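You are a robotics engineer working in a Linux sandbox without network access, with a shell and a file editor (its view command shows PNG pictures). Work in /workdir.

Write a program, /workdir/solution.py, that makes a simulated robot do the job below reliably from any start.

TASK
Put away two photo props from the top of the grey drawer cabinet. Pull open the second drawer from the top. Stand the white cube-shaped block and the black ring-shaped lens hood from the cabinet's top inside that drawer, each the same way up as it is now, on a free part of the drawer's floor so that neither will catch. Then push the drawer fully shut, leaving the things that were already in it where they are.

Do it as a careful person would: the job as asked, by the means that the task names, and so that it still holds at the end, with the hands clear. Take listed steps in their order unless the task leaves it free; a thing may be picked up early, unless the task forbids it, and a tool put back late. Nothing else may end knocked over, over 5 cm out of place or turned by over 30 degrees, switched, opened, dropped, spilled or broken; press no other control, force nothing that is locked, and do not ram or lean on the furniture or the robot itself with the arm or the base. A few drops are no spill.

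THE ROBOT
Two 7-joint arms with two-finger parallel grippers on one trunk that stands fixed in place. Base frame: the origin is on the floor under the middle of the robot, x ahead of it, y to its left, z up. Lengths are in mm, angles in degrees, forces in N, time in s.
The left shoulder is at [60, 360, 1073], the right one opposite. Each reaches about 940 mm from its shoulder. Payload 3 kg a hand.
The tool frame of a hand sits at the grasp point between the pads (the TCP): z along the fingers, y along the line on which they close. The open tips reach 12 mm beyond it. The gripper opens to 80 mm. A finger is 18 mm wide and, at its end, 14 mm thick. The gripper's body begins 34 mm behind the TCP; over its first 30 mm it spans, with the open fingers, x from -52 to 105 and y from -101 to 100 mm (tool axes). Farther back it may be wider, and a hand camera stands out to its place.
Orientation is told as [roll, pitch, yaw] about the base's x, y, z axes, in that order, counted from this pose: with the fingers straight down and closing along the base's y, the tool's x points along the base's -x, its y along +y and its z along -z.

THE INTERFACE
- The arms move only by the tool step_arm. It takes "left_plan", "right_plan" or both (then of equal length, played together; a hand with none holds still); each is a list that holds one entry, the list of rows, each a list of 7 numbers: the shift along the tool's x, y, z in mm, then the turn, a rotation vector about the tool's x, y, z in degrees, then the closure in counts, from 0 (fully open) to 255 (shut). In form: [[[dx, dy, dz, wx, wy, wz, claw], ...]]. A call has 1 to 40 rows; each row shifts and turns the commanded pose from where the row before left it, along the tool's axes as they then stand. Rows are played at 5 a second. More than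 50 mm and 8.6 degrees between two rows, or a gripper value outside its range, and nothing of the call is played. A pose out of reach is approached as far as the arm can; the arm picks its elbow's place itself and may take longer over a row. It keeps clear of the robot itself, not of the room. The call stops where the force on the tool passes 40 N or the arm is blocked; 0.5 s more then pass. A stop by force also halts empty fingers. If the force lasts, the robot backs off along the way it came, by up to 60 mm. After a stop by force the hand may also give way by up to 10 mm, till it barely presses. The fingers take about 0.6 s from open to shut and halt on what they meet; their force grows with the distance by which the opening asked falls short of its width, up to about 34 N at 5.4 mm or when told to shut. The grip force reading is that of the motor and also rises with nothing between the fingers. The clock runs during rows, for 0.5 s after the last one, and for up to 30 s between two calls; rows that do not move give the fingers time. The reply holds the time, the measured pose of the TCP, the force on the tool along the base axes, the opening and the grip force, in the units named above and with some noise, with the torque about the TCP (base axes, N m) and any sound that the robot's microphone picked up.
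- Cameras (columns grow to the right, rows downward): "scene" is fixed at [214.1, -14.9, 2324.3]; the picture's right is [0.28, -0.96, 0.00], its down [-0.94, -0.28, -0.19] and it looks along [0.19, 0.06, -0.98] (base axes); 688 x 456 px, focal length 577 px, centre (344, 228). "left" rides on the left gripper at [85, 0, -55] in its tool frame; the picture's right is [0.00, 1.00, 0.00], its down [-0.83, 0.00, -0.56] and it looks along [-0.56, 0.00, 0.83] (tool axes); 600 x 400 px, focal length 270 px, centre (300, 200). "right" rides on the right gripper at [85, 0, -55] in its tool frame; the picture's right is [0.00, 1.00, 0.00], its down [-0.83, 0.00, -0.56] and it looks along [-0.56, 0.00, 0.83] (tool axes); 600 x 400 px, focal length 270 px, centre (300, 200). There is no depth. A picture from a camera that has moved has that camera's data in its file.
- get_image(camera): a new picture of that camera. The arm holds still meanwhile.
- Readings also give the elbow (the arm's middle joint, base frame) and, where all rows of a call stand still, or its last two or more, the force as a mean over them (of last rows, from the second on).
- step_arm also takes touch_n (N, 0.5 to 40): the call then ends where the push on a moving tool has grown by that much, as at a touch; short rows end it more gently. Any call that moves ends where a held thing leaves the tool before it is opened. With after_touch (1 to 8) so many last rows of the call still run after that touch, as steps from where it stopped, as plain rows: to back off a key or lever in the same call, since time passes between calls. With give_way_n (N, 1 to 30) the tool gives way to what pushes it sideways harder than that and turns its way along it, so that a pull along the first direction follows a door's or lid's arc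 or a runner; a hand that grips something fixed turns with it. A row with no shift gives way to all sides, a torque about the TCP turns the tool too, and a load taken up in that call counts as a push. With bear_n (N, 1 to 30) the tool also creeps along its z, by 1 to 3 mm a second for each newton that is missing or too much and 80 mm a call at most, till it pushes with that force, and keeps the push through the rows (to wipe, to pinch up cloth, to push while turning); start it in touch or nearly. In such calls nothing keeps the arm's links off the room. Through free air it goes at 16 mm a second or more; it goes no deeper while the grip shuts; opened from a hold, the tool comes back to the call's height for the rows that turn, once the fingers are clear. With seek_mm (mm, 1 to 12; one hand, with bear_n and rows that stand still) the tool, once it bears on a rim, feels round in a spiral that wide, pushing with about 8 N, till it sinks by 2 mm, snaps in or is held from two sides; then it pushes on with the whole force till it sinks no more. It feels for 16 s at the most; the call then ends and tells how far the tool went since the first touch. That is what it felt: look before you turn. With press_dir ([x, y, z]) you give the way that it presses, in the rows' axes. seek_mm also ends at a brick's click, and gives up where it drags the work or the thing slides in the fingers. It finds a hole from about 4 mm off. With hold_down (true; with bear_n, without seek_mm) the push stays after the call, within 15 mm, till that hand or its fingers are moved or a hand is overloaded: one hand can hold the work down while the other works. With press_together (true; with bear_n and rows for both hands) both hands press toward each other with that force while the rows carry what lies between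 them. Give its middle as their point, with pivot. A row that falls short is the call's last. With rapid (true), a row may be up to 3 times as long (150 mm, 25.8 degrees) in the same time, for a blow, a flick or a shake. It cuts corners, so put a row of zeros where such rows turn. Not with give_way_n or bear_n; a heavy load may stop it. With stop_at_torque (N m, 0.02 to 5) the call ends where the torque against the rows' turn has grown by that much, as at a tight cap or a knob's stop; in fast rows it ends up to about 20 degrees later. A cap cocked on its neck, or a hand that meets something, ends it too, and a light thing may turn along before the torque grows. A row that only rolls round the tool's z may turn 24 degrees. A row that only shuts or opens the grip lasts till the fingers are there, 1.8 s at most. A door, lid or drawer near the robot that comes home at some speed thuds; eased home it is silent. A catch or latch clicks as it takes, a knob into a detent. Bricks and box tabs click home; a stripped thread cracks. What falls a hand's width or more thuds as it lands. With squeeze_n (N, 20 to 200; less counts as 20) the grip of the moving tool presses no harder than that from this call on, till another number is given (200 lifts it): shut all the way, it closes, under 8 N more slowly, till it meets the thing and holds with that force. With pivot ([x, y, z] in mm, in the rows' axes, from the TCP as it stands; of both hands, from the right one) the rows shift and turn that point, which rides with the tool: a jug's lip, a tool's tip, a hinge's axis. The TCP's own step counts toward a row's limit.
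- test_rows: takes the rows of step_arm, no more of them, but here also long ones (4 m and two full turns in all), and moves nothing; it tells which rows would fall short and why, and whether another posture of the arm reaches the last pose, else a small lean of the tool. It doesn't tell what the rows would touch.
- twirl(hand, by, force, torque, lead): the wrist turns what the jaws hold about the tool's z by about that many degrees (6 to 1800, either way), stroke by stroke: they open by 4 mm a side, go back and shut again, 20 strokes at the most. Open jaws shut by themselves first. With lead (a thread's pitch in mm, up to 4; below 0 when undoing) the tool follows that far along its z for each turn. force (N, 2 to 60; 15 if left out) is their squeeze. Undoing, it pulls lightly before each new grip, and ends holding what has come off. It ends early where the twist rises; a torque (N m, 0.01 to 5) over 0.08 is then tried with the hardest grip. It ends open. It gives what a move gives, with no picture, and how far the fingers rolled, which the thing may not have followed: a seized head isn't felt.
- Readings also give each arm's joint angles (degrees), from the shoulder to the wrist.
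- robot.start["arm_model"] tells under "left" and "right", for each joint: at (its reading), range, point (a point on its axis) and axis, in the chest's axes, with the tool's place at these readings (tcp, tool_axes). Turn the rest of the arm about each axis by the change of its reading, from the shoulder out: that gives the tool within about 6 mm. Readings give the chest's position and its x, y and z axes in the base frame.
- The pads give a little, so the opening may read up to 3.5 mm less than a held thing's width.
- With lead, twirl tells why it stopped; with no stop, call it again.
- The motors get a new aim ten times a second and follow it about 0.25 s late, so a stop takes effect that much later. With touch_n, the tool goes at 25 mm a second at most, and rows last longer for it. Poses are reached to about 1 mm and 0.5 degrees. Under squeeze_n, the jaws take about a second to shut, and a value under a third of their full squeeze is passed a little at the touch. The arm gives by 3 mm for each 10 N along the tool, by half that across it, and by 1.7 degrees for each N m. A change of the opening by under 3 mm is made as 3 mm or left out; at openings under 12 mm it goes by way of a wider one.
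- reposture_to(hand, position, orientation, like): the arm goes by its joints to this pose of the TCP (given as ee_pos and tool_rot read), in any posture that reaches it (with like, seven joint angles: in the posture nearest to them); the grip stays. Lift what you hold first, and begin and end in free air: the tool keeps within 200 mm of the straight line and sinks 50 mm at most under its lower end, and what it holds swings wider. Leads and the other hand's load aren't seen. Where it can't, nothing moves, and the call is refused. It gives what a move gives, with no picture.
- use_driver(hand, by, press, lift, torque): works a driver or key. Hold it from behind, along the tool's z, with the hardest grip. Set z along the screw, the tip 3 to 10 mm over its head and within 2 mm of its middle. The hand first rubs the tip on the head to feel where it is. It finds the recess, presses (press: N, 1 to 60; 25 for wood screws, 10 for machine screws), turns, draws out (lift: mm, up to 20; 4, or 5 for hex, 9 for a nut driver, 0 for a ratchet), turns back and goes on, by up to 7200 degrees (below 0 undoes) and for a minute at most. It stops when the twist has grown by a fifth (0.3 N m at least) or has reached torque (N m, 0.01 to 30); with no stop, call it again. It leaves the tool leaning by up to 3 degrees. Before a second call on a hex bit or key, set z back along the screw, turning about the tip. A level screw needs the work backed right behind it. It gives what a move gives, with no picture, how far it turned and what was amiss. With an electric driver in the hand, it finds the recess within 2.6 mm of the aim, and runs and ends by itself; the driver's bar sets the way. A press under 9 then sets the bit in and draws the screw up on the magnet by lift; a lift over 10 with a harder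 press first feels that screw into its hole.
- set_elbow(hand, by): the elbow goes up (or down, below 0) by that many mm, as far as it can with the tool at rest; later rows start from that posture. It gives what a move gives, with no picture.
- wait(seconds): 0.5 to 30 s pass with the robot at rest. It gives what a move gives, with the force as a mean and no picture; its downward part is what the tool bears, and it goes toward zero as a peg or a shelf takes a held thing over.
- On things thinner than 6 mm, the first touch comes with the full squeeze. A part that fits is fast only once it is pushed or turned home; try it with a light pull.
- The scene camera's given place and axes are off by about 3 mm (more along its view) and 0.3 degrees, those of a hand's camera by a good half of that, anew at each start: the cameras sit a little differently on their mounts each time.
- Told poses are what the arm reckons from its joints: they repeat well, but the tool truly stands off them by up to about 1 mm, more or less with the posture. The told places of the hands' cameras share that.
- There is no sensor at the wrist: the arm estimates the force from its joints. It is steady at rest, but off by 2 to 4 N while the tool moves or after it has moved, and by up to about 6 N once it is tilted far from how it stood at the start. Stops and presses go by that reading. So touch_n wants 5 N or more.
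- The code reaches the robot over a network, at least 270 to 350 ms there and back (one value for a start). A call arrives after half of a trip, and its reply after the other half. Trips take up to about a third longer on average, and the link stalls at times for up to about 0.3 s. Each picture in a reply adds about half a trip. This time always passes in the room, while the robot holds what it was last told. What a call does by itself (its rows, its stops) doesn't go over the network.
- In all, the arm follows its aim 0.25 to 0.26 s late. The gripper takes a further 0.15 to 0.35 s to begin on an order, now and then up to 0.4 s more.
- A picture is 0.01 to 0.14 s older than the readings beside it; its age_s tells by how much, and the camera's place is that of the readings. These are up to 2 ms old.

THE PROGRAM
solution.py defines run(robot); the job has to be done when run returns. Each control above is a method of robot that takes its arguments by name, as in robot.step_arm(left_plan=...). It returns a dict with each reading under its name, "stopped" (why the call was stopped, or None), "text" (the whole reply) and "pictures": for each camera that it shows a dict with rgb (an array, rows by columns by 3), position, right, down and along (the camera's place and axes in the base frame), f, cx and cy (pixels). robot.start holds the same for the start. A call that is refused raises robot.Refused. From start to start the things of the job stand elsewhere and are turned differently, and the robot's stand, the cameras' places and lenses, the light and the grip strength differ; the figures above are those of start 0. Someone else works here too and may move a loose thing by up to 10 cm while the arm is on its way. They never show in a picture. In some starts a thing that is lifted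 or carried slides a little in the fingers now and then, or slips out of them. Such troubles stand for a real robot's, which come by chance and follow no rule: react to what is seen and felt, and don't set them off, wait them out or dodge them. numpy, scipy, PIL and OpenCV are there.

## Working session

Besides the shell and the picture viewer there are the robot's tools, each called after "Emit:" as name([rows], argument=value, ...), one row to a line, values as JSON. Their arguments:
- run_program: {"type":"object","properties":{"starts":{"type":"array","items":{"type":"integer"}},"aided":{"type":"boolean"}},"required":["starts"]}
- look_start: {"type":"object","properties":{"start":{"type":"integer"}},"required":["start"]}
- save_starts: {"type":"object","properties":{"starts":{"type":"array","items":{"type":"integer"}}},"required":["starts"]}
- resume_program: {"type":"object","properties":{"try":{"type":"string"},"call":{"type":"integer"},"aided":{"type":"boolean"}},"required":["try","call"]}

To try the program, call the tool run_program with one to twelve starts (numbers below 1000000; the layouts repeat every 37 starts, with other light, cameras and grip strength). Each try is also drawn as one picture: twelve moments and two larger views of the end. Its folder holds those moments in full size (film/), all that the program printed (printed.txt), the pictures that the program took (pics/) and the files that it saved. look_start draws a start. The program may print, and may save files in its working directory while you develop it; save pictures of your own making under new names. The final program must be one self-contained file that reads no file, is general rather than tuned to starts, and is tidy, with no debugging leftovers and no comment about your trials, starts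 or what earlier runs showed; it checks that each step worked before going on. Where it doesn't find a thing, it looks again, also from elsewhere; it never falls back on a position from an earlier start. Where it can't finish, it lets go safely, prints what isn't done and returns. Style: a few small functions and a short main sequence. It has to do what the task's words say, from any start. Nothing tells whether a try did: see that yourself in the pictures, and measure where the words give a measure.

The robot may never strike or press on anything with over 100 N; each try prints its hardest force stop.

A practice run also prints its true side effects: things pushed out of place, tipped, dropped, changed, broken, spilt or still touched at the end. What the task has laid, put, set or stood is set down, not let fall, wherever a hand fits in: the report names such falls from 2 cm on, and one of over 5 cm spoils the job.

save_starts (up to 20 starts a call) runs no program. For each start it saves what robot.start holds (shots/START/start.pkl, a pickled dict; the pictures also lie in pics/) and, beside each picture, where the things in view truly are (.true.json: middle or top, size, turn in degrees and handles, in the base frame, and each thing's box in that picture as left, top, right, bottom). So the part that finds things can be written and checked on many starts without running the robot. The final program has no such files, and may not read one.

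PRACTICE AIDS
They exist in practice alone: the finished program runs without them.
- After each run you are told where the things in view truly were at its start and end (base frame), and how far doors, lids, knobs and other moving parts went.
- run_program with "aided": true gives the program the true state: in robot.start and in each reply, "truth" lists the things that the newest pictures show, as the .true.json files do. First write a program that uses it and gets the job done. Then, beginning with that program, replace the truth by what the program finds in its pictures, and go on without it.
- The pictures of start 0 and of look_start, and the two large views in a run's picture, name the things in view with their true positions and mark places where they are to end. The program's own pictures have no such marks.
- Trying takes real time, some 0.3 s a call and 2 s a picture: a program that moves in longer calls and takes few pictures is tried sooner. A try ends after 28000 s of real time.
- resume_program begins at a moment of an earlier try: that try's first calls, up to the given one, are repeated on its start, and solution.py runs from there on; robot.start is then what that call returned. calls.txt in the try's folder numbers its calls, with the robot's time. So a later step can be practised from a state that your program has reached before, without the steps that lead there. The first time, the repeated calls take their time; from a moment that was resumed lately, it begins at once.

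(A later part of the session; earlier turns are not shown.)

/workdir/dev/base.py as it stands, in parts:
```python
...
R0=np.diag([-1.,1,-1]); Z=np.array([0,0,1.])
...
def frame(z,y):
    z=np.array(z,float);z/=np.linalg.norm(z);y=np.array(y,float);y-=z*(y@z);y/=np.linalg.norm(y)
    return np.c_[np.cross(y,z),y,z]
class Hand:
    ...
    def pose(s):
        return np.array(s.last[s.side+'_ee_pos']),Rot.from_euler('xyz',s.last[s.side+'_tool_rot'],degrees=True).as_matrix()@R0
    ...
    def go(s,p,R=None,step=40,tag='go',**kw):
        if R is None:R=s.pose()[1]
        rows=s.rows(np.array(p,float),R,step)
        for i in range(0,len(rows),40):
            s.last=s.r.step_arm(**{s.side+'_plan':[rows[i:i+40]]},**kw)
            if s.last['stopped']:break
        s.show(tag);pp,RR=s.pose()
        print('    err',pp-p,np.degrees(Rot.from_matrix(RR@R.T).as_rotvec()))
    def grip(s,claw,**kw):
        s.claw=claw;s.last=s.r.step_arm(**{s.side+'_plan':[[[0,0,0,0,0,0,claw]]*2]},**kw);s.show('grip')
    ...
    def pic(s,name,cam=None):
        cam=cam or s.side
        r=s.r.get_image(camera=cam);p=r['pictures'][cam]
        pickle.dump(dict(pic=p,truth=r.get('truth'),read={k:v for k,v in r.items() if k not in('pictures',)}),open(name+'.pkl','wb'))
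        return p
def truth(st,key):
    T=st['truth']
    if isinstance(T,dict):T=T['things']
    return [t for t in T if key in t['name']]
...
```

Emit:
run_program(starts=[7], aided=true)

```text
start 7: the program ran to its end; ended at 53 s after 35 calls; force stops 0; side effects: none; picture: runs/003_start7/film.png
truly, at the start (base frame, mm): second gear cabinet drawer middle [841.0, 346.0, 609.0], slid to 0.0 (shut 0.0, open 445.0); square display block middle [897.0, 358.0, 905.0], turned -127.0 degrees; fifty-five millimetre lens hood middle [821.0, 520.0, 891.0], turned 48.0 degrees; grey card middle [732.0, 407.0, 871.0], turned -51.0 degrees; short spare divider middle [907.0, 204.0, 887.0], turned 52.0 degrees
truly, at the end (base frame, mm): second gear cabinet drawer middle [594.0, 99.0, 609.0], slid to 348.5 (shut 0.0, open 445.0); square display block middle [897.0, 358.0, 905.0], turned -127.0 degrees; second gear cabinet drawer inside top [640.0, 145.0, 593.0], turned -45.0 degrees; fifty-five millimetre lens hood middle [821.0, 520.0, 891.0], turned 48.0 degrees; boxed flash middle [484.0, 810.0, 1177.0], turned -42.0 degrees; grey card middle [732.0, 407.0, 871.0], turned -51.0 degrees
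truly, parts that move: second gear cabinet drawer slides from 0 (shut) to 445 (open) mm: 0 at the start, 0 to 348.5 on the way, 348.5 at the end; top gear cabinet drawer slides from 0 (shut) to 445 (open) mm: 0 at the start, 0 to 0 on the way, 0 at the end; third gear cabinet drawer slides from 0 (shut) to 445 (open) mm: 0 at the start, 0 to 0 on the way, 0 at the end; bottom gear cabinet drawer slides from 0 (shut) to 445 (open) mm: 0 at the start, 0 to 0 on the way, 0 at the end
F [4.0, 3.1, -3.3] gap 11.8 26.1 q [54.5, 67.9, 0.3, 91.1, -71.9, 70.4, 68.0] stop None []
    err [0.8 0.7 0.1] [ 0.  -0.   0.1]
go t 34.3 [466.3, -29.7, 625.0] [65.0, 0.1, -44.8] F [3.7, 1.4, -2.8] gap 11.8 26.0 q [57.8, 69.1, 2.6, 88.2, -68.8, 74.3, 67.7] stop None []
    err [0.1 0.2 0. ] [0.1 0.1 0.2]
go t 36.0 [430.9, -65.1, 624.9] [65.1, 0.0, -45.0] F [3.4, 2.1, -3.0] gap 11.8 26.0 q [61.1, 71.0, 4.8, 84.2, -66.0, 78.2, 67.2] stop None []
    err [-0.  -0.  -0.1] [ 0.1 -0.1 -0. ]
time_s: 36.0
left_ee_pos: [430.9, -65.1, 624.9]
left_tool_rot: [65.1, 0.0, -45.0]
left_contact_force: [3.4, 2.1, -3.0]
left_wrist_torque: [0.11, -0.25, 0.43]
left_finger_gap: 11.8
left_finger_force: 26.0
left_joint angles: [61.1, 71.0, 4.8, 84.2, -66.0, 78.2, 67.2]
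left_elbow: [211.0, 72.0, 1098.1]
right_ee_pos: [450.2, -520.1, 1149.3]
right_tool_rot: [0.0, 0.0, 0.0]
right_contact_force: [0.8, -1.1, 0.1]
right_wrist_torque: [0.12, -0.02, -0.09]
right_finger_gap: 80.0
right_finger_force: 0.1
right_joint angles: [-2.1, -26.0, -17.3, 132.3, -7.8, 72.8, -15.4]
right_elbow: [-9.0, -381.8, 1392.1]
left joints allow a turn about the tool's z of: [270.0, -50.0]
chest position: [0.2, -0.1, 1072.9]
chest axes: [[1.0, 0.0, -0.0001], [0.0, 1.0, 0.0], [0.0001, 0.0, 1.0]]
grip t 37.5 [430.1, -65.5, 624.7] [65.0, 0.0, -45.5] F [0.5, 1.1, -2.5] gap 48.8 0.1 q [61.2, 70.8, 4.7, 84.6, -66.4, 77.9, 67.3] stop None []
go t 39.5 [391.5, -103.5, 649.9] [65.0, 0.0, -45.0] F [1.9, 1.8, -3.0] gap 48.8 0.0 q [61.1, 70.2, 11.6, 81.7, -66.6, 85.7, 67.0] stop None []
    err [-0.1  0.5 -0.2] [ 0. -0. -0.]
go t 41.3 [391.7, -102.8, 850.1] [64.8, 0.1, -45.1] F [0.5, 1.6, -3.2] gap 48.8 0.0 q [57.3, 42.5, 16.2, 100.4, -63.0, 91.4, 59.6] stop None []
    err [0.2 0.7 0.2] [-0.1  0.2 -0.1]
go t 44.9 [534.2, 40.6, 975.7] [-0.5, 0.0, 45.3] F [0.0, -0.2, -0.2] gap 79.8 0.1 q [20.9, 10.4, 13.4, 120.5, -3.1, 49.0, 81.3] stop None []
    err [-1.4  0.   0.7] [-0.4 -0.4  0.3]
go t 47.0 [534.9, 41.1, 824.2] [0.2, -0.4, 45.1] F [-0.5, 0.4, -0.4] gap 79.8 0.1 q [23.6, 27.2, 10.0, 122.0, -9.4, 31.6, 85.6] stop None []
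    err [-0.7  0.5 -0.8] [ 0.4 -0.1  0.1]
go t 49.6 [607.3, 111.8, 1025.4] [0.1, 18.9, 44.6] F [-0.1, 0.6, -1.6] gap 79.8 0.0 q [5.3, 16.7, 15.8, 103.4, 13.5, 69.1, 59.6] stop None []
    err [1.  0.5 0.4] [-0.1  0.3 -0.4]
go t 52.8 [398.9, 399.0, 1149.4] [0.0, -0.1, 0.1] F [-1.7, 0.6, 0.1] gap 79.8 0.0 q [-5.2, -40.0, -1.1, 143.9, -0.8, 76.1, -5.7] stop None []
    err [-1.1 -1.  -0.6] [ 0.  -0.1  0.1]
```

```bash
cd /workdir; ls runs/003_start7 runs/003_start7/*/; cut -c1-260 runs/003_start7/printed.txt | head -60; cat runs/003_start7/calls.txt | cut -c1-150 | head -20
```

```text
runs/003_start7:
a0.pkl
a1.pkl
a10.pkl
a11s.pkl
a2.pkl
a3.pkl
a4.pkl
a5.pkl
a6.pkl
a6s.pkl
a7s.pkl
a8.pkl
a9.pkl
calls.txt
film
film.png
pics
printed.txt
solution.py

runs/003_start7/film/:
00_0s.png
01_6s.png
02_15s.png
03_22s.png
04_25s.png
05_30s.png
06_36s.png
07_38s.png
08_45s.png
09_53s.png
10_53s.png
11_53s.png

runs/003_start7/pics/:
000_left.json
000_left.png
000_right.json
000_right.png
000_scene.json
000_scene.png
004_left.json
004_left.png
006_left.json
006_left.png
008_left.json
008_left.png
011_left.json
011_left.png
013_left.json
013_left.png
016_left.json
016_left.png
018_left.json
018_left.png
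019_scene.json
019_scene.png
030_scene.json
030_scene.png
035_left.json
035_left.png
037_left.json
037_left.png
039_left.json
039_left.png
042_scene.json
042_scene.png
[{'name': 'second gear cabinet drawer', 'centre': [841.0, 346.0, 609.0], 'handles': [[677.0, 182.0, 625.0]], 'moves': 'slides', 'axis': [-0.71, -0.71, 0.0], 'now': 0.0, 'shut_open': [0.0, 445.0]}, {'name': 'square display block', 'centre': [897.0, 358.0, 905.0
go t 3.3 [449.7, -520.5, 1149.2] [0.2, -0.1, 0.1] F [0.7, 0.6, 0.4] gap 80.0 0.0 q [-2.1, -26.1, -17.5, 132.4, -7.7, 72.8, -15.6] stop None []
    err [-0.3 -0.5 -0.8] [ 0.2 -0.1  0.1]
time_s: 3.3
left_ee_pos: [440.6, 311.2, 1100.7]
left_tool_rot: [0.0, 0.0, 0.0]
left_contact_force: [-0.2, 0.3, 0.1]
left_wrist_torque: [-0.01, -0.01, 0.02]
left_finger_gap: 80.0
left_finger_force: 0.1
left_joint angles: [3.6, -30.5, 3.3, 144.2, 1.8, 66.2, 5.7]
left_elbow: [-30.0, 361.2, 1386.9]
right_ee_pos: [449.7, -520.5, 1149.2]
right_tool_rot: [0.2, -0.1, 0.1]
right_contact_force: [0.7, 0.6, 0.4]
right_wrist_torque: [-0.1, 0.06, 0.08]
right_finger_gap: 80.0
right_finger_force: 0.0
right_joint angles: [-2.1, -26.1, -17.5, 132.4, -7.7, 72.8, -15.6]
right_elbow: [-9.0, -382.1, 1390.9]
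right joints allow a turn about the tool's z of: [140.0, -240.0]
chest position: [0.2, 0.1, 1072.9]
chest axes: [[1.0, 0.0, -0.0001], [0.0, 1.0, -0.0001], [0.0001, 0.0001, 1.0]]
go t 6.5 [514.0, 20.0, 1100.1] [-0.1, 0.1, 44.9] F [-0.6, 0.5, -0.6] gap 80.0 0.0 q [8.0, 2.4, 29.2, 111.6, -1.1, 66.3, 82.6] stop None []
    err [-0.4  0.6  0.1] [-0.1  0.  -0.1]
go t 8.9 [535.9, 40.4, 875.7] [-0.1, 0.1, 44.9] F [-1.4, 0.4, -0.1] gap 80.0 0.1 q [10.9, 22.4, 23.0, 122.1, -13.8, 37.9, 88.1] stop None []
    err [ 0.3 -0.2  0.7] [-0.1  0.  -0.1]
go t 11.0 [556.2, 62.8, 725.2] [0.2, -0.3, 45.3] F [0.0, -0.1, -1.3] gap 80.0 0.1 q [15.1, 42.6, 13.9, 115.8, -24.0, 24.5, 92.9] stop None []
    err [-0.6  1.   0.2] [ 0.4 -0.1  0.3]
go t 15.1 [572.1, 76.6, 724.6] [65.1, 0.0, -44.9] F [0.3, 1.5, -2.0] gap 80.0 0.2 q [48.3, 51.6, -4.5, 105.5, -77.6, 64.2, 64.3] stop None []
    err [ 1.2  0.7 -0.4] [ 0.1 -0.1  0.1]
go t 16.9 [630.9, 136.5, 654.2] [65.0, 0.1, -45.0] F [0.1, 0.9, -3.0] gap 80.0 0.1 q [42.8, 63.5, -8.7, 95.9, -83.0, 57.3, 66.1] stop None []
    err [-1.2 -0.6 -0.4] [0.1 0.1 0. ]
go t 21.8 [677.1, 181.2, 624.1] [64.9, 0.1, -45.0] F [1.8, 1.2, -2.6] gap 49.0 0.1 q [38.1, 70.3, -11.4, 88.0, -85.6, 52.9, 65.0] stop None []
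    err [ 0.1 -0.8 -0.9] [0.  0.1 0. ]
grip t 23.8 [677.5, 181.2, 624.6] [64.9, 0.0, -45.0] F [1.6, 1.5, -2.8] gap 11.8 26.0 q [38.1, 70.2, -11.4, 88.1, -85.6, 52.9, 65.0] stop None []
go t 26.3 [642.4, 146.1, 624.7] [65.0, 0.0, -45.0] F [3.1, 1.4, -2.4] gap 11.8 26.1 q [41.7, 68.7, -9.3, 90.9, -83.4, 56.3, 66.4] stop None []
    err [0.3 0.3 0.1] [ 0. -0. -0.]
go t 27.9 [607.6, 111.5, 624.8] [65.0, 0.0, -45.0] F [2.6, 2.5, -2.8] gap 11.8 26.3 q [44.9, 67.7, -7.1, 92.7, -80.9, 59.6, 67.3] stop None []
    err [0.6 0.8 0.1] [ 0. -0. -0.]
go t 29.6 [572.1, 76.3, 625.0] [65.0, 0.0, -45.0] F [4.3, 2.9, -2.4] gap 11.8 26.2 q [48.2, 67.2, -4.6, 93.3, -78.0, 63.1, 67.8] stop None []
    err [-0.1  0.2  0.2] [ 0. -0. -0.]
go t 31.1 [536.2, 40.2, 624.9] [65.0, 0.0, -44.9] F [1.3, 1.9, -2.5] gap 11.8 25.6 q [51.4, 67.3, -2.1, 92.7, -74.9, 66.8, 68.1] stop None []
    err [-0.5 -0.7 -0.1] [ 0.  -0.   0.1]
go t 32.8 [501.6, 5.5, 625.0] [65.0, 0.0, -44.9] F [4.0, 3.1, -3.3] gap 11.8 26.1 q [54.5, 67.9, 0.3, 91.1, -71.9, 70.4, 68.0] stop None []
    err [0.8 0.7 0.1] [ 0.  -0.   0.1]
go t 34.3 [466.3, -29.7, 625.0] [65.0, 0.1, -44.8] F [3.7, 1.4, -2.8] gap 11.8 26.0 q [57.8, 69.1, 2.6, 88.2, -68.8, 74.3, 67.7] stop None []
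    err [0.1 0.2 0. ] [0.1 0.1 0.2]
go t 36.0 [430.9, -65.1, 624.9] [65.1, 0.0, -45.0] F [3.4, 2.1, -3.0] gap 11.8 26.0 q [61.1, 71.0, 4.8, 84.2, -66.0, 78.2, 67.2] stop None []
    err [-0.  -0.  -0.1] [ 0.1 -0.1 -0. ]
time_s: 36.0
left_ee_pos: [430.9, -65.1, 624.9]
left_tool_rot: [65.1, 0.0, -45.0]
left_contact_force: [3.4, 2.1, -3.0]
left_wrist_torque: [0.11, -0.25, 0.43]
left_finger_gap: 11.8
left_finger_force: 26.0
left_joint angles: [61.1, 71.0, 4.8, 84.2, -66.0, 78.2, 67.2]
left_elbow: [211.0, 72.0, 1098.1]
right_ee_pos: [450.2, -520.1, 1149.3]
1 3.3 s step_arm
2 6.5 s step_arm
3 6.8 s get_image
4 8.9 s step_arm
5 9.2 s get_image
6 11.0 s step_arm
7 11.3 s get_image
8 15.1 s step_arm
9 15.4 s get_image
10 16.9 s step_arm
11 17.2 s get_image
12 21.8 s step_arm
13 22.1 s get_image
14 23.8 s step_arm
15 24.1 s get_image
16 24.5 s get_image
17 26.3 s step_arm
18 27.9 s step_arm
19 29.6 s step_arm
20 31.1 s step_arm
```

View /workdir/runs/003_start7/film.png

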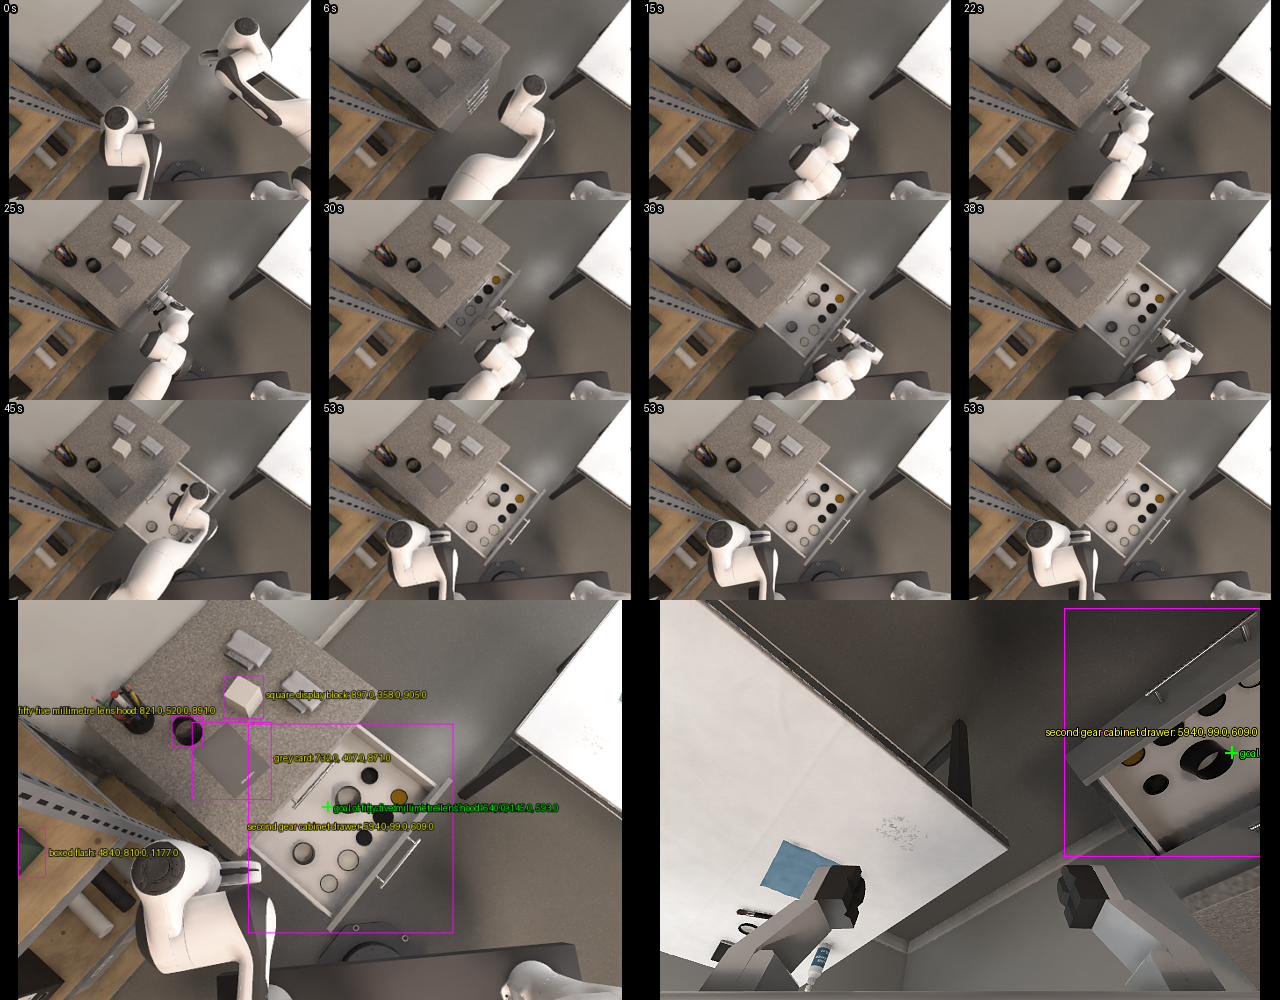

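```bash
cd /workdir; cat > dev/m.py <<'E'
import sys,cv2,numpy as np
out,cols=sys.argv[1],int(sys.argv[2]);ims=[]
for f in sys.argv[3:]:
    im=cv2.imread(f);im=cv2.resize(im,(600,400)) if im.shape[:2]!=(400,600) else im
    cv2.putText(im,'/'.join(f.split('/')[-3::2]),(5,15),0,0.5,(0,255,255),1);ims.append(im)
while len(ims)%cols: ims.append(np.zeros_like(ims[0]))
cv2.imwrite(out,np.vstack([np.hstack(ims[i:i+cols]) for i in range(0,len(ims),cols)]))
E
python3 dev/m.py dev/o.png 3 runs/003_start7/pics/0{04,06,08,11,13,18,35,37,39}_left.png; python3 -c "
import pickle
for n in ['a8','a9']:
  for t in pickle.load(open(f'runs/003_start7/{n}.pkl','rb'))['truth']: print(t)"
```

```text
{'name': 'second gear cabinet drawer', 'centre': [594.0, 99.0, 609.0], 'handles': [[430.0, -65.0, 625.0]], 'moves': 'slides', 'axis': [-0.71, -0.71, 0.0], 'now': 348.5, 'shut_open': [0.0, 445.0]}
{'name': 'square display block', 'centre': [897.0, 358.0, 905.0], 'size': [70.0, 70.0, 70.0], 'yaw': -127.0, 'tilt': 0, 'foot_top_z': [870.0, 940.0]}
{'name': 'second gear cabinet drawer inside', 'top': [640.0, 145.0, 593.0], 'size': [511.0, 456.0], 'yaw': -45.0}
{'name': 'fifty-five millimetre lens hood', 'centre': [821.0, 520.0, 891.0], 'size': [77.0, 73.0, 42.0], 'yaw': 48.0, 'tilt': 0, 'foot_top_z': [870.0, 912.0]}
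{'name': 'sixty-seven millimetre lens hood', 'centre': [653.0, 76.0, 618.0], 'size': [89.0, 85.0, 50.0], 'yaw': -135.0, 'tilt': 0, 'foot_top_z': [593.0, 643.0]}
{'name': 'fifty-two millimetre polarising filter', 'centre': [525.0, 37.0, 596.0], 'size': [54.0, 54.0, 6.0], 'yaw': -135.0, 'tilt': 0, 'foot_top_z': [593.0, 599.0]}
{'name': 'sixty-seven millimetre neutral density filter', 'centre': [589.0, -33.0, 596.0], 'size': [69.0, 69.0, 6.0], 'yaw': -135.0, 'tilt': 0, 'foot_top_z': [593.0, 599.0]}
{'name': 'sixty-seven millimetre ultraviolet filter', 'centre': [457.0, 96.0, 596.0], 'size': [69.0, 69.0, 6.0], 'yaw': -135.0, 'tilt': 0, 'foot_top_z': [593.0, 599.0]}
{'name': 'fifty-two millimetre lens hood', 'centre': [491.0, 237.0, 608.0], 'size': [74.0, 70.0, 31.0], 'yaw': -135.0, 'tilt': 0, 'foot_top_z': [593.0, 623.0]}
{'name': 'fifty-five millimetre yellow filter', 'centre': [649.0, -93.0, 596.0], 'size': [57.0, 57.0, 6.0], 'yaw': -135.0, 'tilt': 0, 'foot_top_z': [593.0, 599.0]}
{'name': 'short spare divider', 'centre': [907.0, 204.0, 887.0], 'size': [37.0, 120.0, 94.0], 'yaw': 52.0, 'tilt': 90, 'foot_top_z': [867.0, 908.0]}
{'name': 'fifty-five millimetre ultraviolet filter', 'centre': [389.0, 164.0, 596.0], 'size': [57.0, 57.0, 6.0], 'yaw': -135.0, 'tilt': 0, 'foot_top_z': [593.0, 599.0]}
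{'name': 'grey card', 'centre': [732.0, 407.0, 871.0], 'size': [130.0, 180.0, 2.0], 'yaw': -51.0, 'tilt': 0, 'foot_top_z': [870.0, 872.0]}
{'name': 'rear lens cap', 'centre': [732.0, -4.0, 598.0], 'size': [58.0, 58.0, 12.0], 'yaw': -135.0, 'tilt': 0, 'foot_top_z': [593.0, 604.0]}
{'name': 'second gear cabinet drawer', 'centre': [594.0, 99.0, 609.0], 'handles': [[430.0, -65.0, 625.0]], 'moves': 'slides', 'axis': [-0.71, -0.71, 0.0], 'now': 348.5, 'shut_open': [0.0, 445.0]}
{'name': 'square display block', 'centre': [897.0, 358.0, 905.0], 'size': [70.0, 70.0, 70.0], 'yaw': -127.0, 'tilt': 0, 'foot_top_z': [870.0, 940.0]}
{'name': 'second gear cabinet drawer inside', 'top': [640.0, 145.0, 593.0], 'size': [511.0, 456.0], 'yaw': -45.0}
{'name': 'fifty-five millimetre lens hood', 'centre': [821.0, 520.0, 891.0], 'size': [77.0, 73.0, 42.0], 'yaw': 48.0, 'tilt': 0, 'foot_top_z': [870.0, 912.0]}
{'name': 'fifty-two millimetre polarising filter', 'centre': [525.0, 37.0, 596.0], 'size': [54.0, 54.0, 6.0], 'yaw': -135.0, 'tilt': 0, 'foot_top_z': [593.0, 599.0]}
{'name': 'sixty-seven millimetre lens hood', 'centre': [653.0, 76.0, 618.0], 'size': [89.0, 85.0, 50.0], 'yaw': -135.0, 'tilt': 0, 'foot_top_z': [593.0, 643.0]}
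{'name': 'sixty-seven millimetre neutral density filter', 'centre': [589.0, -33.0, 596.0], 'size': [69.0, 69.0, 6.0], 'yaw': -135.0, 'tilt': 0, 'foot_top_z': [593.0, 599.0]}
{'name': 'sixty-seven millimetre ultraviolet filter', 'centre': [457.0, 96.0, 596.0], 'size': [69.0, 69.0, 6.0], 'yaw': -135.0, 'tilt': 0, 'foot_top_z': [593.0, 599.0]}
{'name': 'fifty-five millimetre yellow filter', 'centre': [649.0, -93.0, 596.0], 'size': [57.0, 57.0, 6.0], 'yaw': -135.0, 'tilt': 0, 'foot_top_z': [593.0, 599.0]}
{'name': 'fifty-two millimetre lens hood', 'centre': [491.0, 237.0, 608.0], 'size': [74.0, 70.0, 31.0], 'yaw': -135.0, 'tilt': 0, 'foot_top_z': [593.0, 623.0]}
{'name': 'fifty-five millimetre ultraviolet filter', 'centre': [389.0, 164.0, 596.0], 'size': [57.0, 57.0, 6.0], 'yaw': -135.0, 'tilt': 0, 'foot_top_z': [593.0, 599.0]}
{'name': 'rear lens cap', 'centre': [732.0, -4.0, 598.0], 'size': [58.0, 58.0, 12.0], 'yaw': -135.0, 'tilt': 0, 'foot_top_z': [593.0, 604.0]}
{'name': 'short spare divider', 'centre': [907.0, 204.0, 887.0], 'size': [37.0, 120.0, 94.0], 'yaw': 52.0, 'tilt': 90, 'foot_top_z': [867.0, 908.0]}
{'name': 'grey card', 'centre': [732.0, 407.0, 871.0], 'size': [130.0, 180.0, 2.0], 'yaw': -51.0, 'tilt': 0, 'foot_top_z': [870.0, 872.0]}
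{'name': 'top gear cabinet drawer', 'centre': [841.0, 346.0, 744.0], 'handles': [[677.0, 182.0, 761.0]], 'moves': 'slides', 'axis': [-0.71, -0.71, 0.0], 'now': 0.0, 'shut_open': [0.0, 445.0]}
```

View /workdir/dev/o.png

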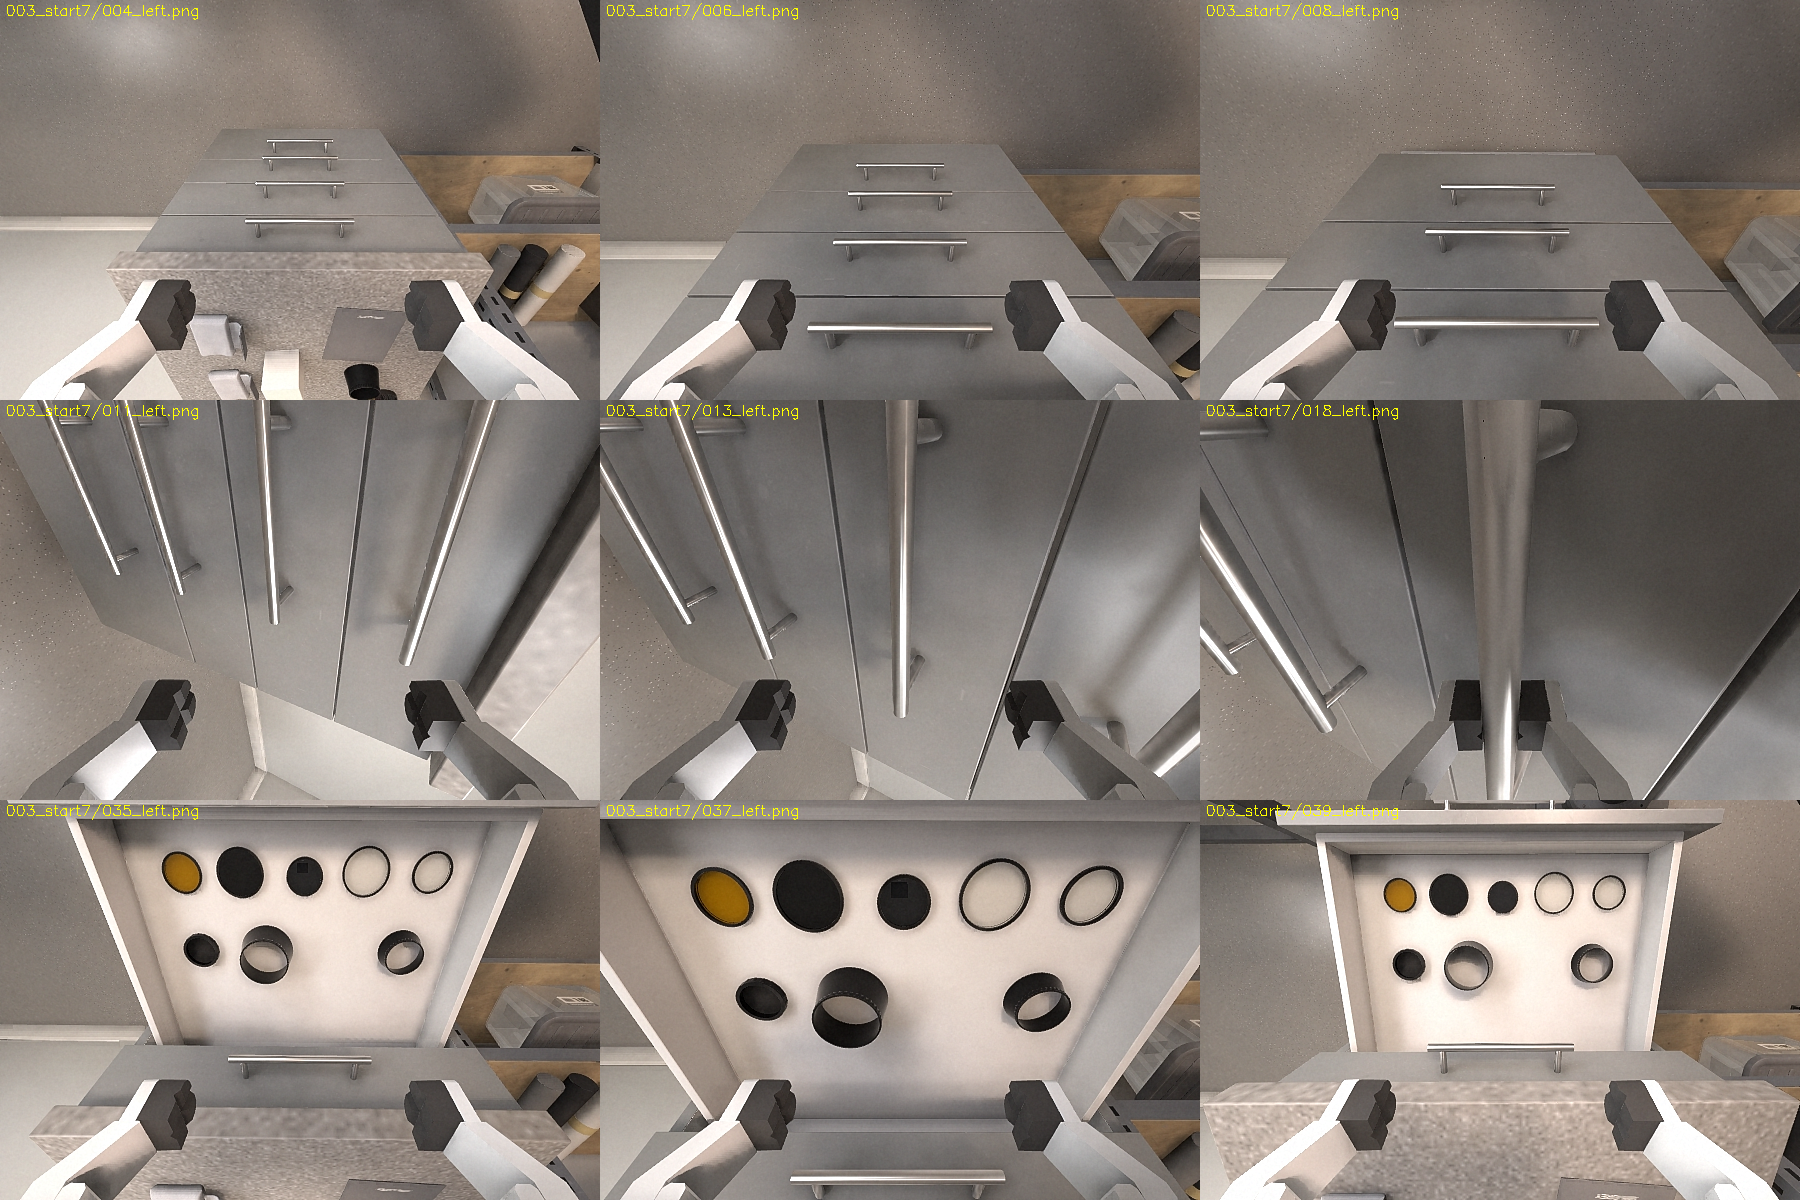

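```bash
cd /workdir; cat > dev/geo.py <<'E'
import numpy as np,pickle,json,cv2
np.set_printoptions(precision=1,suppress=True,linewidth=200)
u=np.array([-1,-1,0])/2**.5;v=np.array([-1,1,0])/2**.5;Z=np.array([0,0,1.])
def load(path):
    p=json.load(open(path[:-4]+'.json'));p={k:np.array(x) if isinstance(x,list) else x for k,x in p.items()}
    p['rgb']=cv2.imread(path)[:,:,::-1].copy();return p
def proj(p,X):
    d=np.asarray(X,float)-p['position'];z=d@p['along']
    return np.stack([p['cx']+p['f']*(d@p['right'])/z,p['cy']+p['f']*(d@p['down'])/z],-1)
def ray(p,px):
    r=p['along']+(px[0]-p['cx'])/p['f']*p['right']+(px[1]-p['cy'])/p['f']*p['down'];return r/np.linalg.norm(r)
def tri(obs):
    A=0;b=0
    for p,px in obs:
        r=ray(p,px);M=np.eye(3)-np.outer(r,r);A=A+M;b=b+M@p['position']
    X=np.linalg.solve(A,b);return X,[np.linalg.norm(proj(p,X)-px) for p,px in obs]
def onplane(p,px,n,c):
    r=ray(p,px);return p['position']+r*(c-p['position']@n)/(r@n)
def dlz(X,H): X=np.array(X)-[H[0],H[1],0];return np.array([-X@u,X@v,X[2]])
def xyz(P,H): P=np.array(P,float);return np.array([H[0],H[1],0])-P[...,:1]*u+P[...,1:2]*v+P[...,2:]*Z
def crop(p,x0,y0,x1,y1,k,out,gain=1):
    im=cv2.resize(p['rgb'][y0:y1,x0:x1,::-1],None,fx=k,fy=k,interpolation=cv2.INTER_CUBIC)
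    if gain!=1: im=(255*(im/255)**(1/gain)).astype(np.uint8)
    cv2.imwrite(out,im)
E
cat > dev/t2.py <<'E'
import sys;sys.path.insert(0,'dev')
from geo import *
D='runs/003_start7/pics/';P={k:load(D+f'{k:03d}_left.png') for k in (4,6,8,11,13,35,37,39)}
H=(677,182)
def T(name,*o):
    X,e=tri([(P[k],np.array(px,float)) for k,px in o]);print(name,dlz(X,H),np.round(e,1))
T('h1 r',(4,(245,221)),(6,(207,328)),(35,(228,258)),(37,(190,381)),(39,(227,247)))
T('h1 l',(4,(354,221)),(6,(392,327)),(35,(372,260)),(37,(405,378)),(39,(374,248)))
T('h2 r',(4,(255,184)),(6,(233,242)),(8,(194,323)))
T('h2 l',(4,(344,184)),(6,(367,242)),(8,(399,322)))
T('h3 r',(4,(262,158)),(6,(248,193)),(8,(225,232)))
T('h4 r',(4,(267,142)),(6,(256,165)),(8,(241,187)))
T('gap12 r',(4,(161,215)),(6,(87,296)))
T('gap23 r',(6,(137,232)),(8,(67,290)))
T('gap23 l',(6,(463,232)),(8,(527,289)))
T('top corner r',(4,(107,269)),(35,(29,337)))
T('top corner l',(4,(493,270)),(35,(571,340)))
T('top lower corner r',(4,(115,251)),(35,(48,307)),(39,(22,281)))
T('drawer front top r',(35,(66,18)),(39,(87,30)))
T('drawer front top l',(35,(541,20)),(39,(519,32)))
T('side r front top',(35,(72,20)),(39,(117,33)))
print(dlz(onplane(P[39],(153,55),Z,593),H),dlz(onplane(P[39],(447,54),Z,593),H))
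S=[load(f'shots/{s}/pics/000_left.png') for s in (1,2,3,5,8)]
Hs=[(641,146),(641,146),(747,111),(677,40),(677,111)]
for p,px,h in zip(S,[(368,46),(364,61),(340,44),(348,50),(348,66)],Hs): print('post foot',dlz(onplane(p,px,Z,0),h))
p=load('shots/0/pics/000_left.png')
for px in [(82,238),(298,350),(522,235)]: print('top',dlz(onplane(p,px,Z,870),(641,76)))
p=load('shots/2/pics/000_scene.png')
for px in [(273,368),(271,43)]: print('top',dlz(onplane(p,px,Z,870),(641,146)))
p=load('shots/2/pics/000_scene.png')
for px in [(25,100),(97,95),(100,150),(143,100),(209,99),(205,150)]: print('div',dlz(onplane(p,px,Z,905),(641,146)))
E
python3 dev/t2.py
```

```text
h1 r [  -5.2 -100.4  767.5] [0.1 0.6 1.3 1.7 0.9]
h1 l [ -0.6 101.9 763.8] [0.8 0.5 0.7 1.4 1. ]
h2 r [  -2.8 -101.6  629.3] [0.2 0.2 0.3]
h2 l [ -1.5 101.7 627.7] [0.3 0.1 0.6]
h3 r [  -4.5 -100.8  495.3] [0.2 0.6 0.4]
h4 r [   1.8 -102.2  365.9] [0.5 0.8 0.3]
gap12 r [  35.1 -296.6  696.2] [0.3 0.4]
gap23 r [  36.1 -294.2  561.1] [0.4 0.5]
gap23 l [ 35.4 294.8 560.8] [0.8 1.1]
top corner r [   1.8 -292.9  875.3] [0.2 0.3]
top corner l [  8.2 299.5 871.7] [0.3 0.4]
top lower corner r [  -1.7 -299.9  842.5] [1.4 3.6 6.1]
drawer front top r [-285.6 -266.5  692.4] [20.7 16.3]
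drawer front top l [-283.9  284.7  679.7] [22.8 18.1]
side r front top [-283.5 -240.7  697. ] [4.4 3.2]
[-282.3 -250.9  593. ] [-280.7  254.7  593. ]
post foot [189.  398.2   0. ]
post foot [176.3 397.8   0. ]
post foot [184.  399.4   0. ]
post foot [184.6 402.9   0. ]
post foot [159.1 394.7   0. ]
top [   7.3 -296.8  870. ]
top [ 588.1 -301.5  870. ]
top [588.8 295.2 870. ]
top [  6.1 293.2 870. ]
top [   8.6 -301.3  870. ]
div [ 441.5 -191.9  905. ]
div [ 313.2 -200.6  905. ]
div [ 308.6 -103.3  905. ]
div [ 231.5 -191.6  905. ]
div [ 114.4 -193.3  905. ]
div [ 121.8 -103.2  905. ]
```

```bash
cd /workdir; cat > dev/t3.py <<'E'
import sys;sys.path.insert(0,'dev')
from geo import *
from scipy import ndimage as ni
p=load('shots/0/pics/000_scene.png')
for z in (700,740):
  for px in [(157,308),(112,440),(400,387)]: print('plate',z,onplane(p,px,Z,z))
for s in range(26):
    st=pickle.load(open(f'shots/{s}/start.pkl','rb'))
    o=f'{s}'
    for h in ('left','right'):
        p=st['pictures'][h];tcp=np.array(st[h+'_ee_pos'])
        g=cv2.GaussianBlur(p['rgb'].mean(2),(0,0),1)
        o+=f" | {h} camoff {p['position']-tcp-[-85,0,55]} pred {proj(p,tcp)}"
        if h=='right':
            sub=g[260:350,150:215];m=sub<(np.median(g[275:335,160:180])+np.median(g[260:350,205:215]))/2
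            o+=f" Ledge {150+np.max(np.nonzero(m)[1])} top {260+np.min(np.nonzero(m[:,15:35])[0])}"
    print(o)
E
python3 dev/t3.py
cat dev/base.py > solution.py; cat >> solution.py <<'E'
def run(robot):
    st=robot.start
    H=np.array(truth(st,'second')[0]['handles'][0])
    hood=np.array(truth(st,'hood')[0]['centre'])
    L=Hand(robot,'left');Rr=Hand(robot,'right')
    Rr.go([500,-520,1200],R0)
    p=H+u*200;p[2]=1100
    L.go(p,frame(-Z,v))
    L.go(H+u*200+Z*250,frame(-Z,v));L.pic('a1')
    for tilt,yaw in [(25,0),(25,20),(35,20),(25,40),(35,40),(15,20),(25,-15)]:
        t=np.radians(tilt);R=frame(-u*np.cos(t)-Z*np.sin(t),Z)@Rot.from_euler('y',yaw,degrees=True).as_matrix()
        rows=L.rows(H+u*150+Z*100,R,step=1000,turn=200)+[[*map(float,R.T@(-u*150-Z*100)),0,0,0,0]]+[[*map(float,R.T@u*20),0,0,0,0]]*25
        r=robot.test_rows(left_plan=[rows])
        print(tilt,yaw,R[:,2]*100,r['text'][:600],[k for k in r])
    t=np.radians(25);R=frame(-u*np.cos(t)-Z*np.sin(t),Z)@Rot.from_euler('y',20,degrees=True).as_matrix()
    L.go(H+u*150+Z*100,R)
    L.claw=100
    L.go(H-R[:,2]*60,R)
    L.go(H,R,step=15,touch_n=10);L.pic('a5')
    L.grip(255)
    L.go(L.pose()[0]+u*330,R,step=15,give_way_n=8)
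    L.pic('a6s','scene')
    L.grip(100)
    L.go(L.pose()[0]-R[:,2]*30,R)
    L.go(L.pose()[0]+Z*200,R)
    L.claw=0
    L.go(H+u*110+Z*350,frame(-Z,v));L.pic('a8')
    L.go([400,0,1000],frame(-Z*.8+[-.6,0,0],[0,1,0]));L.pic('a9')
E
```

```text
plate 700 [156.6 512.7 700. ]
plate 700 [-207.2  507.9  700. ]
plate 700 [ 142.8 -194.7  700. ]
plate 740 [158.  499.7 740. ]
plate 740 [-196.9  495.   740. ]
plate 740 [ 144.6 -190.3  740. ]
0 | left camoff [-0.5  0.1  1.2] pred [300.1 311. ] | right camoff [-0.9  0.9 -0.5] pred [297.5 316.2] Ledge 191 top 275
1 | left camoff [-0.5  0.8  1.1] pred [297.1 311.1] | right camoff [ 0.3  1.3 -1.4] pred [295.6 316.5] Ledge 206 top 271
2 | left camoff [ 0.  -0.7  1.2] pred [302.2 311.3] | right camoff [-0.7 -1.3 -0.6] pred [303.9 316.9] Ledge 206 top 271
3 | left camoff [-0.4  0.4  1.2] pred [299.1 311.5] | right camoff [-0.2  1.1 -0.1] pred [296.9 314.4] Ledge 200 top 273
4 | left camoff [-0.   0.4  0.8] pred [298.3 310.9] | right camoff [ 0.1  1.1 -0.3] pred [296.1 313.5] Ledge 195 top 277
5 | left camoff [0.5 0.  0.8] pred [299.9 310.5] | right camoff [ 0.4 -0.8  0. ] pred [302.  312.6] Ledge 194 top 279
6 | left camoff [-0.6 -0.1  0.8] pred [299.7 312. ] | right camoff [-0.4  1.  -0.3] pred [297.1 315.5] Ledge 197 top 277
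7 | left camoff [-0.5  0.1  1.1] pred [299.8 311.9] | right camoff [-1.3  0.4 -0.6] pred [298.8 317.8] Ledge 205 top 265
8 | left camoff [-0.6  0.1  1. ] pred [299.3 312.5] | right camoff [-0.3  0.9 -0.5] pred [297.2 315.7] Ledge 200 top 269
9 | left camoff [-0.3 -0.2  0.7] pred [300.5 311.7] | right camoff [-1.1  0.1 -0.4] pred [300.1 316.2] Ledge 200 top 270
10 | left camoff [-0.3 -0.4  1. ] pred [300.6 312.4] | right camoff [-0.9  0.4 -0.3] pred [299.  315.8] Ledge 197 top 272
11 | left camoff [ 0.4 -0.5  1.1] pred [300.8 310.3] | right camoff [ 0.3 -1.3 -0.7] pred [303.4 315.4] Ledge 191 top 281
12 | left camoff [-0.9 -0.1  1. ] pred [300.6 312.5] | right camoff [-0.5  1.1 -0.6] pred [296.8 316.3] Ledge 197 top 275
13 | left camoff [-0.3  0.6  0.7] pred [298.6 312.4] | right camoff [0.4 0.8 0. ] pred [297.2 314. ] Ledge 201 top 273
14 | left camoff [ 0.5 -0.3  0.7] pred [300.6 311. ] | right camoff [ 0.2 -1.2 -0.6] pred [303.2 315. ] Ledge 196 top 273
15 | left camoff [-0.3  0.5  1. ] pred [299.8 310.6] | right camoff [ 1.1  0.7 -0.3] pred [298.9 313.1] Ledge 194 top 276
16 | left camoff [-0.5 -0.1  1.3] pred [300.7 311.4] | right camoff [-1.   0.9 -0.6] pred [297.7 317. ] Ledge 193 top 273
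17 | left camoff [0.5 0.  1.2] pred [299.8 310.7] | right camoff [ 0.8 -0.1 -0.3] pred [300.2 313.2] Ledge 192 top 278
18 | left camoff [0.2 0.2 1.2] pred [299.3 310.5] | right camoff [ 1.3  0.1 -0.5] pred [299.6 312.9] Ledge 196 top 273
19 | left camoff [-0.6 -0.1  0.9] pred [300.4 312.2] | right camoff [-0.7  0.9 -0.6] pred [297.6 316.4] Ledge 196 top 279
20 | left camoff [-0.5  0.2  0.6] pred [299.2 311.4] | right camoff [-0.1  0.8 -0.3] pred [297.5 313.9] Ledge 198 top 273
21 | left camoff [ 0.3 -0.5  1.2] pred [301.7 310.9] | right camoff [ 0.2 -0.8 -0.4] pred [303.1 315.5] Ledge 195 top 271
22 | left camoff [-0.7  0.1  0.7] pred [299.5 313.6] | right camoff [-0.8  0.7 -0.4] pred [298.2 316.5] Ledge 204 top 273
23 | left camoff [-0.  -0.5  1.1] pred [301.1 310.6] | right camoff [-0.5 -0.6 -0.5] pred [301.6 315.5] Ledge 194 top 274
24 | left camoff [-0.3  0.5  0.6] pred [298.2 312.8] | right camoff [ 0.   1.2 -0.3] pred [296.8 314.9] Ledge 201 top 277
25 | left camoff [-0.5  0.5  1.1] pred [298.4 311.2] | right camoff [ 0.   1.3 -0.5] pred [296.  315.3] Ledge 196 top 272
```

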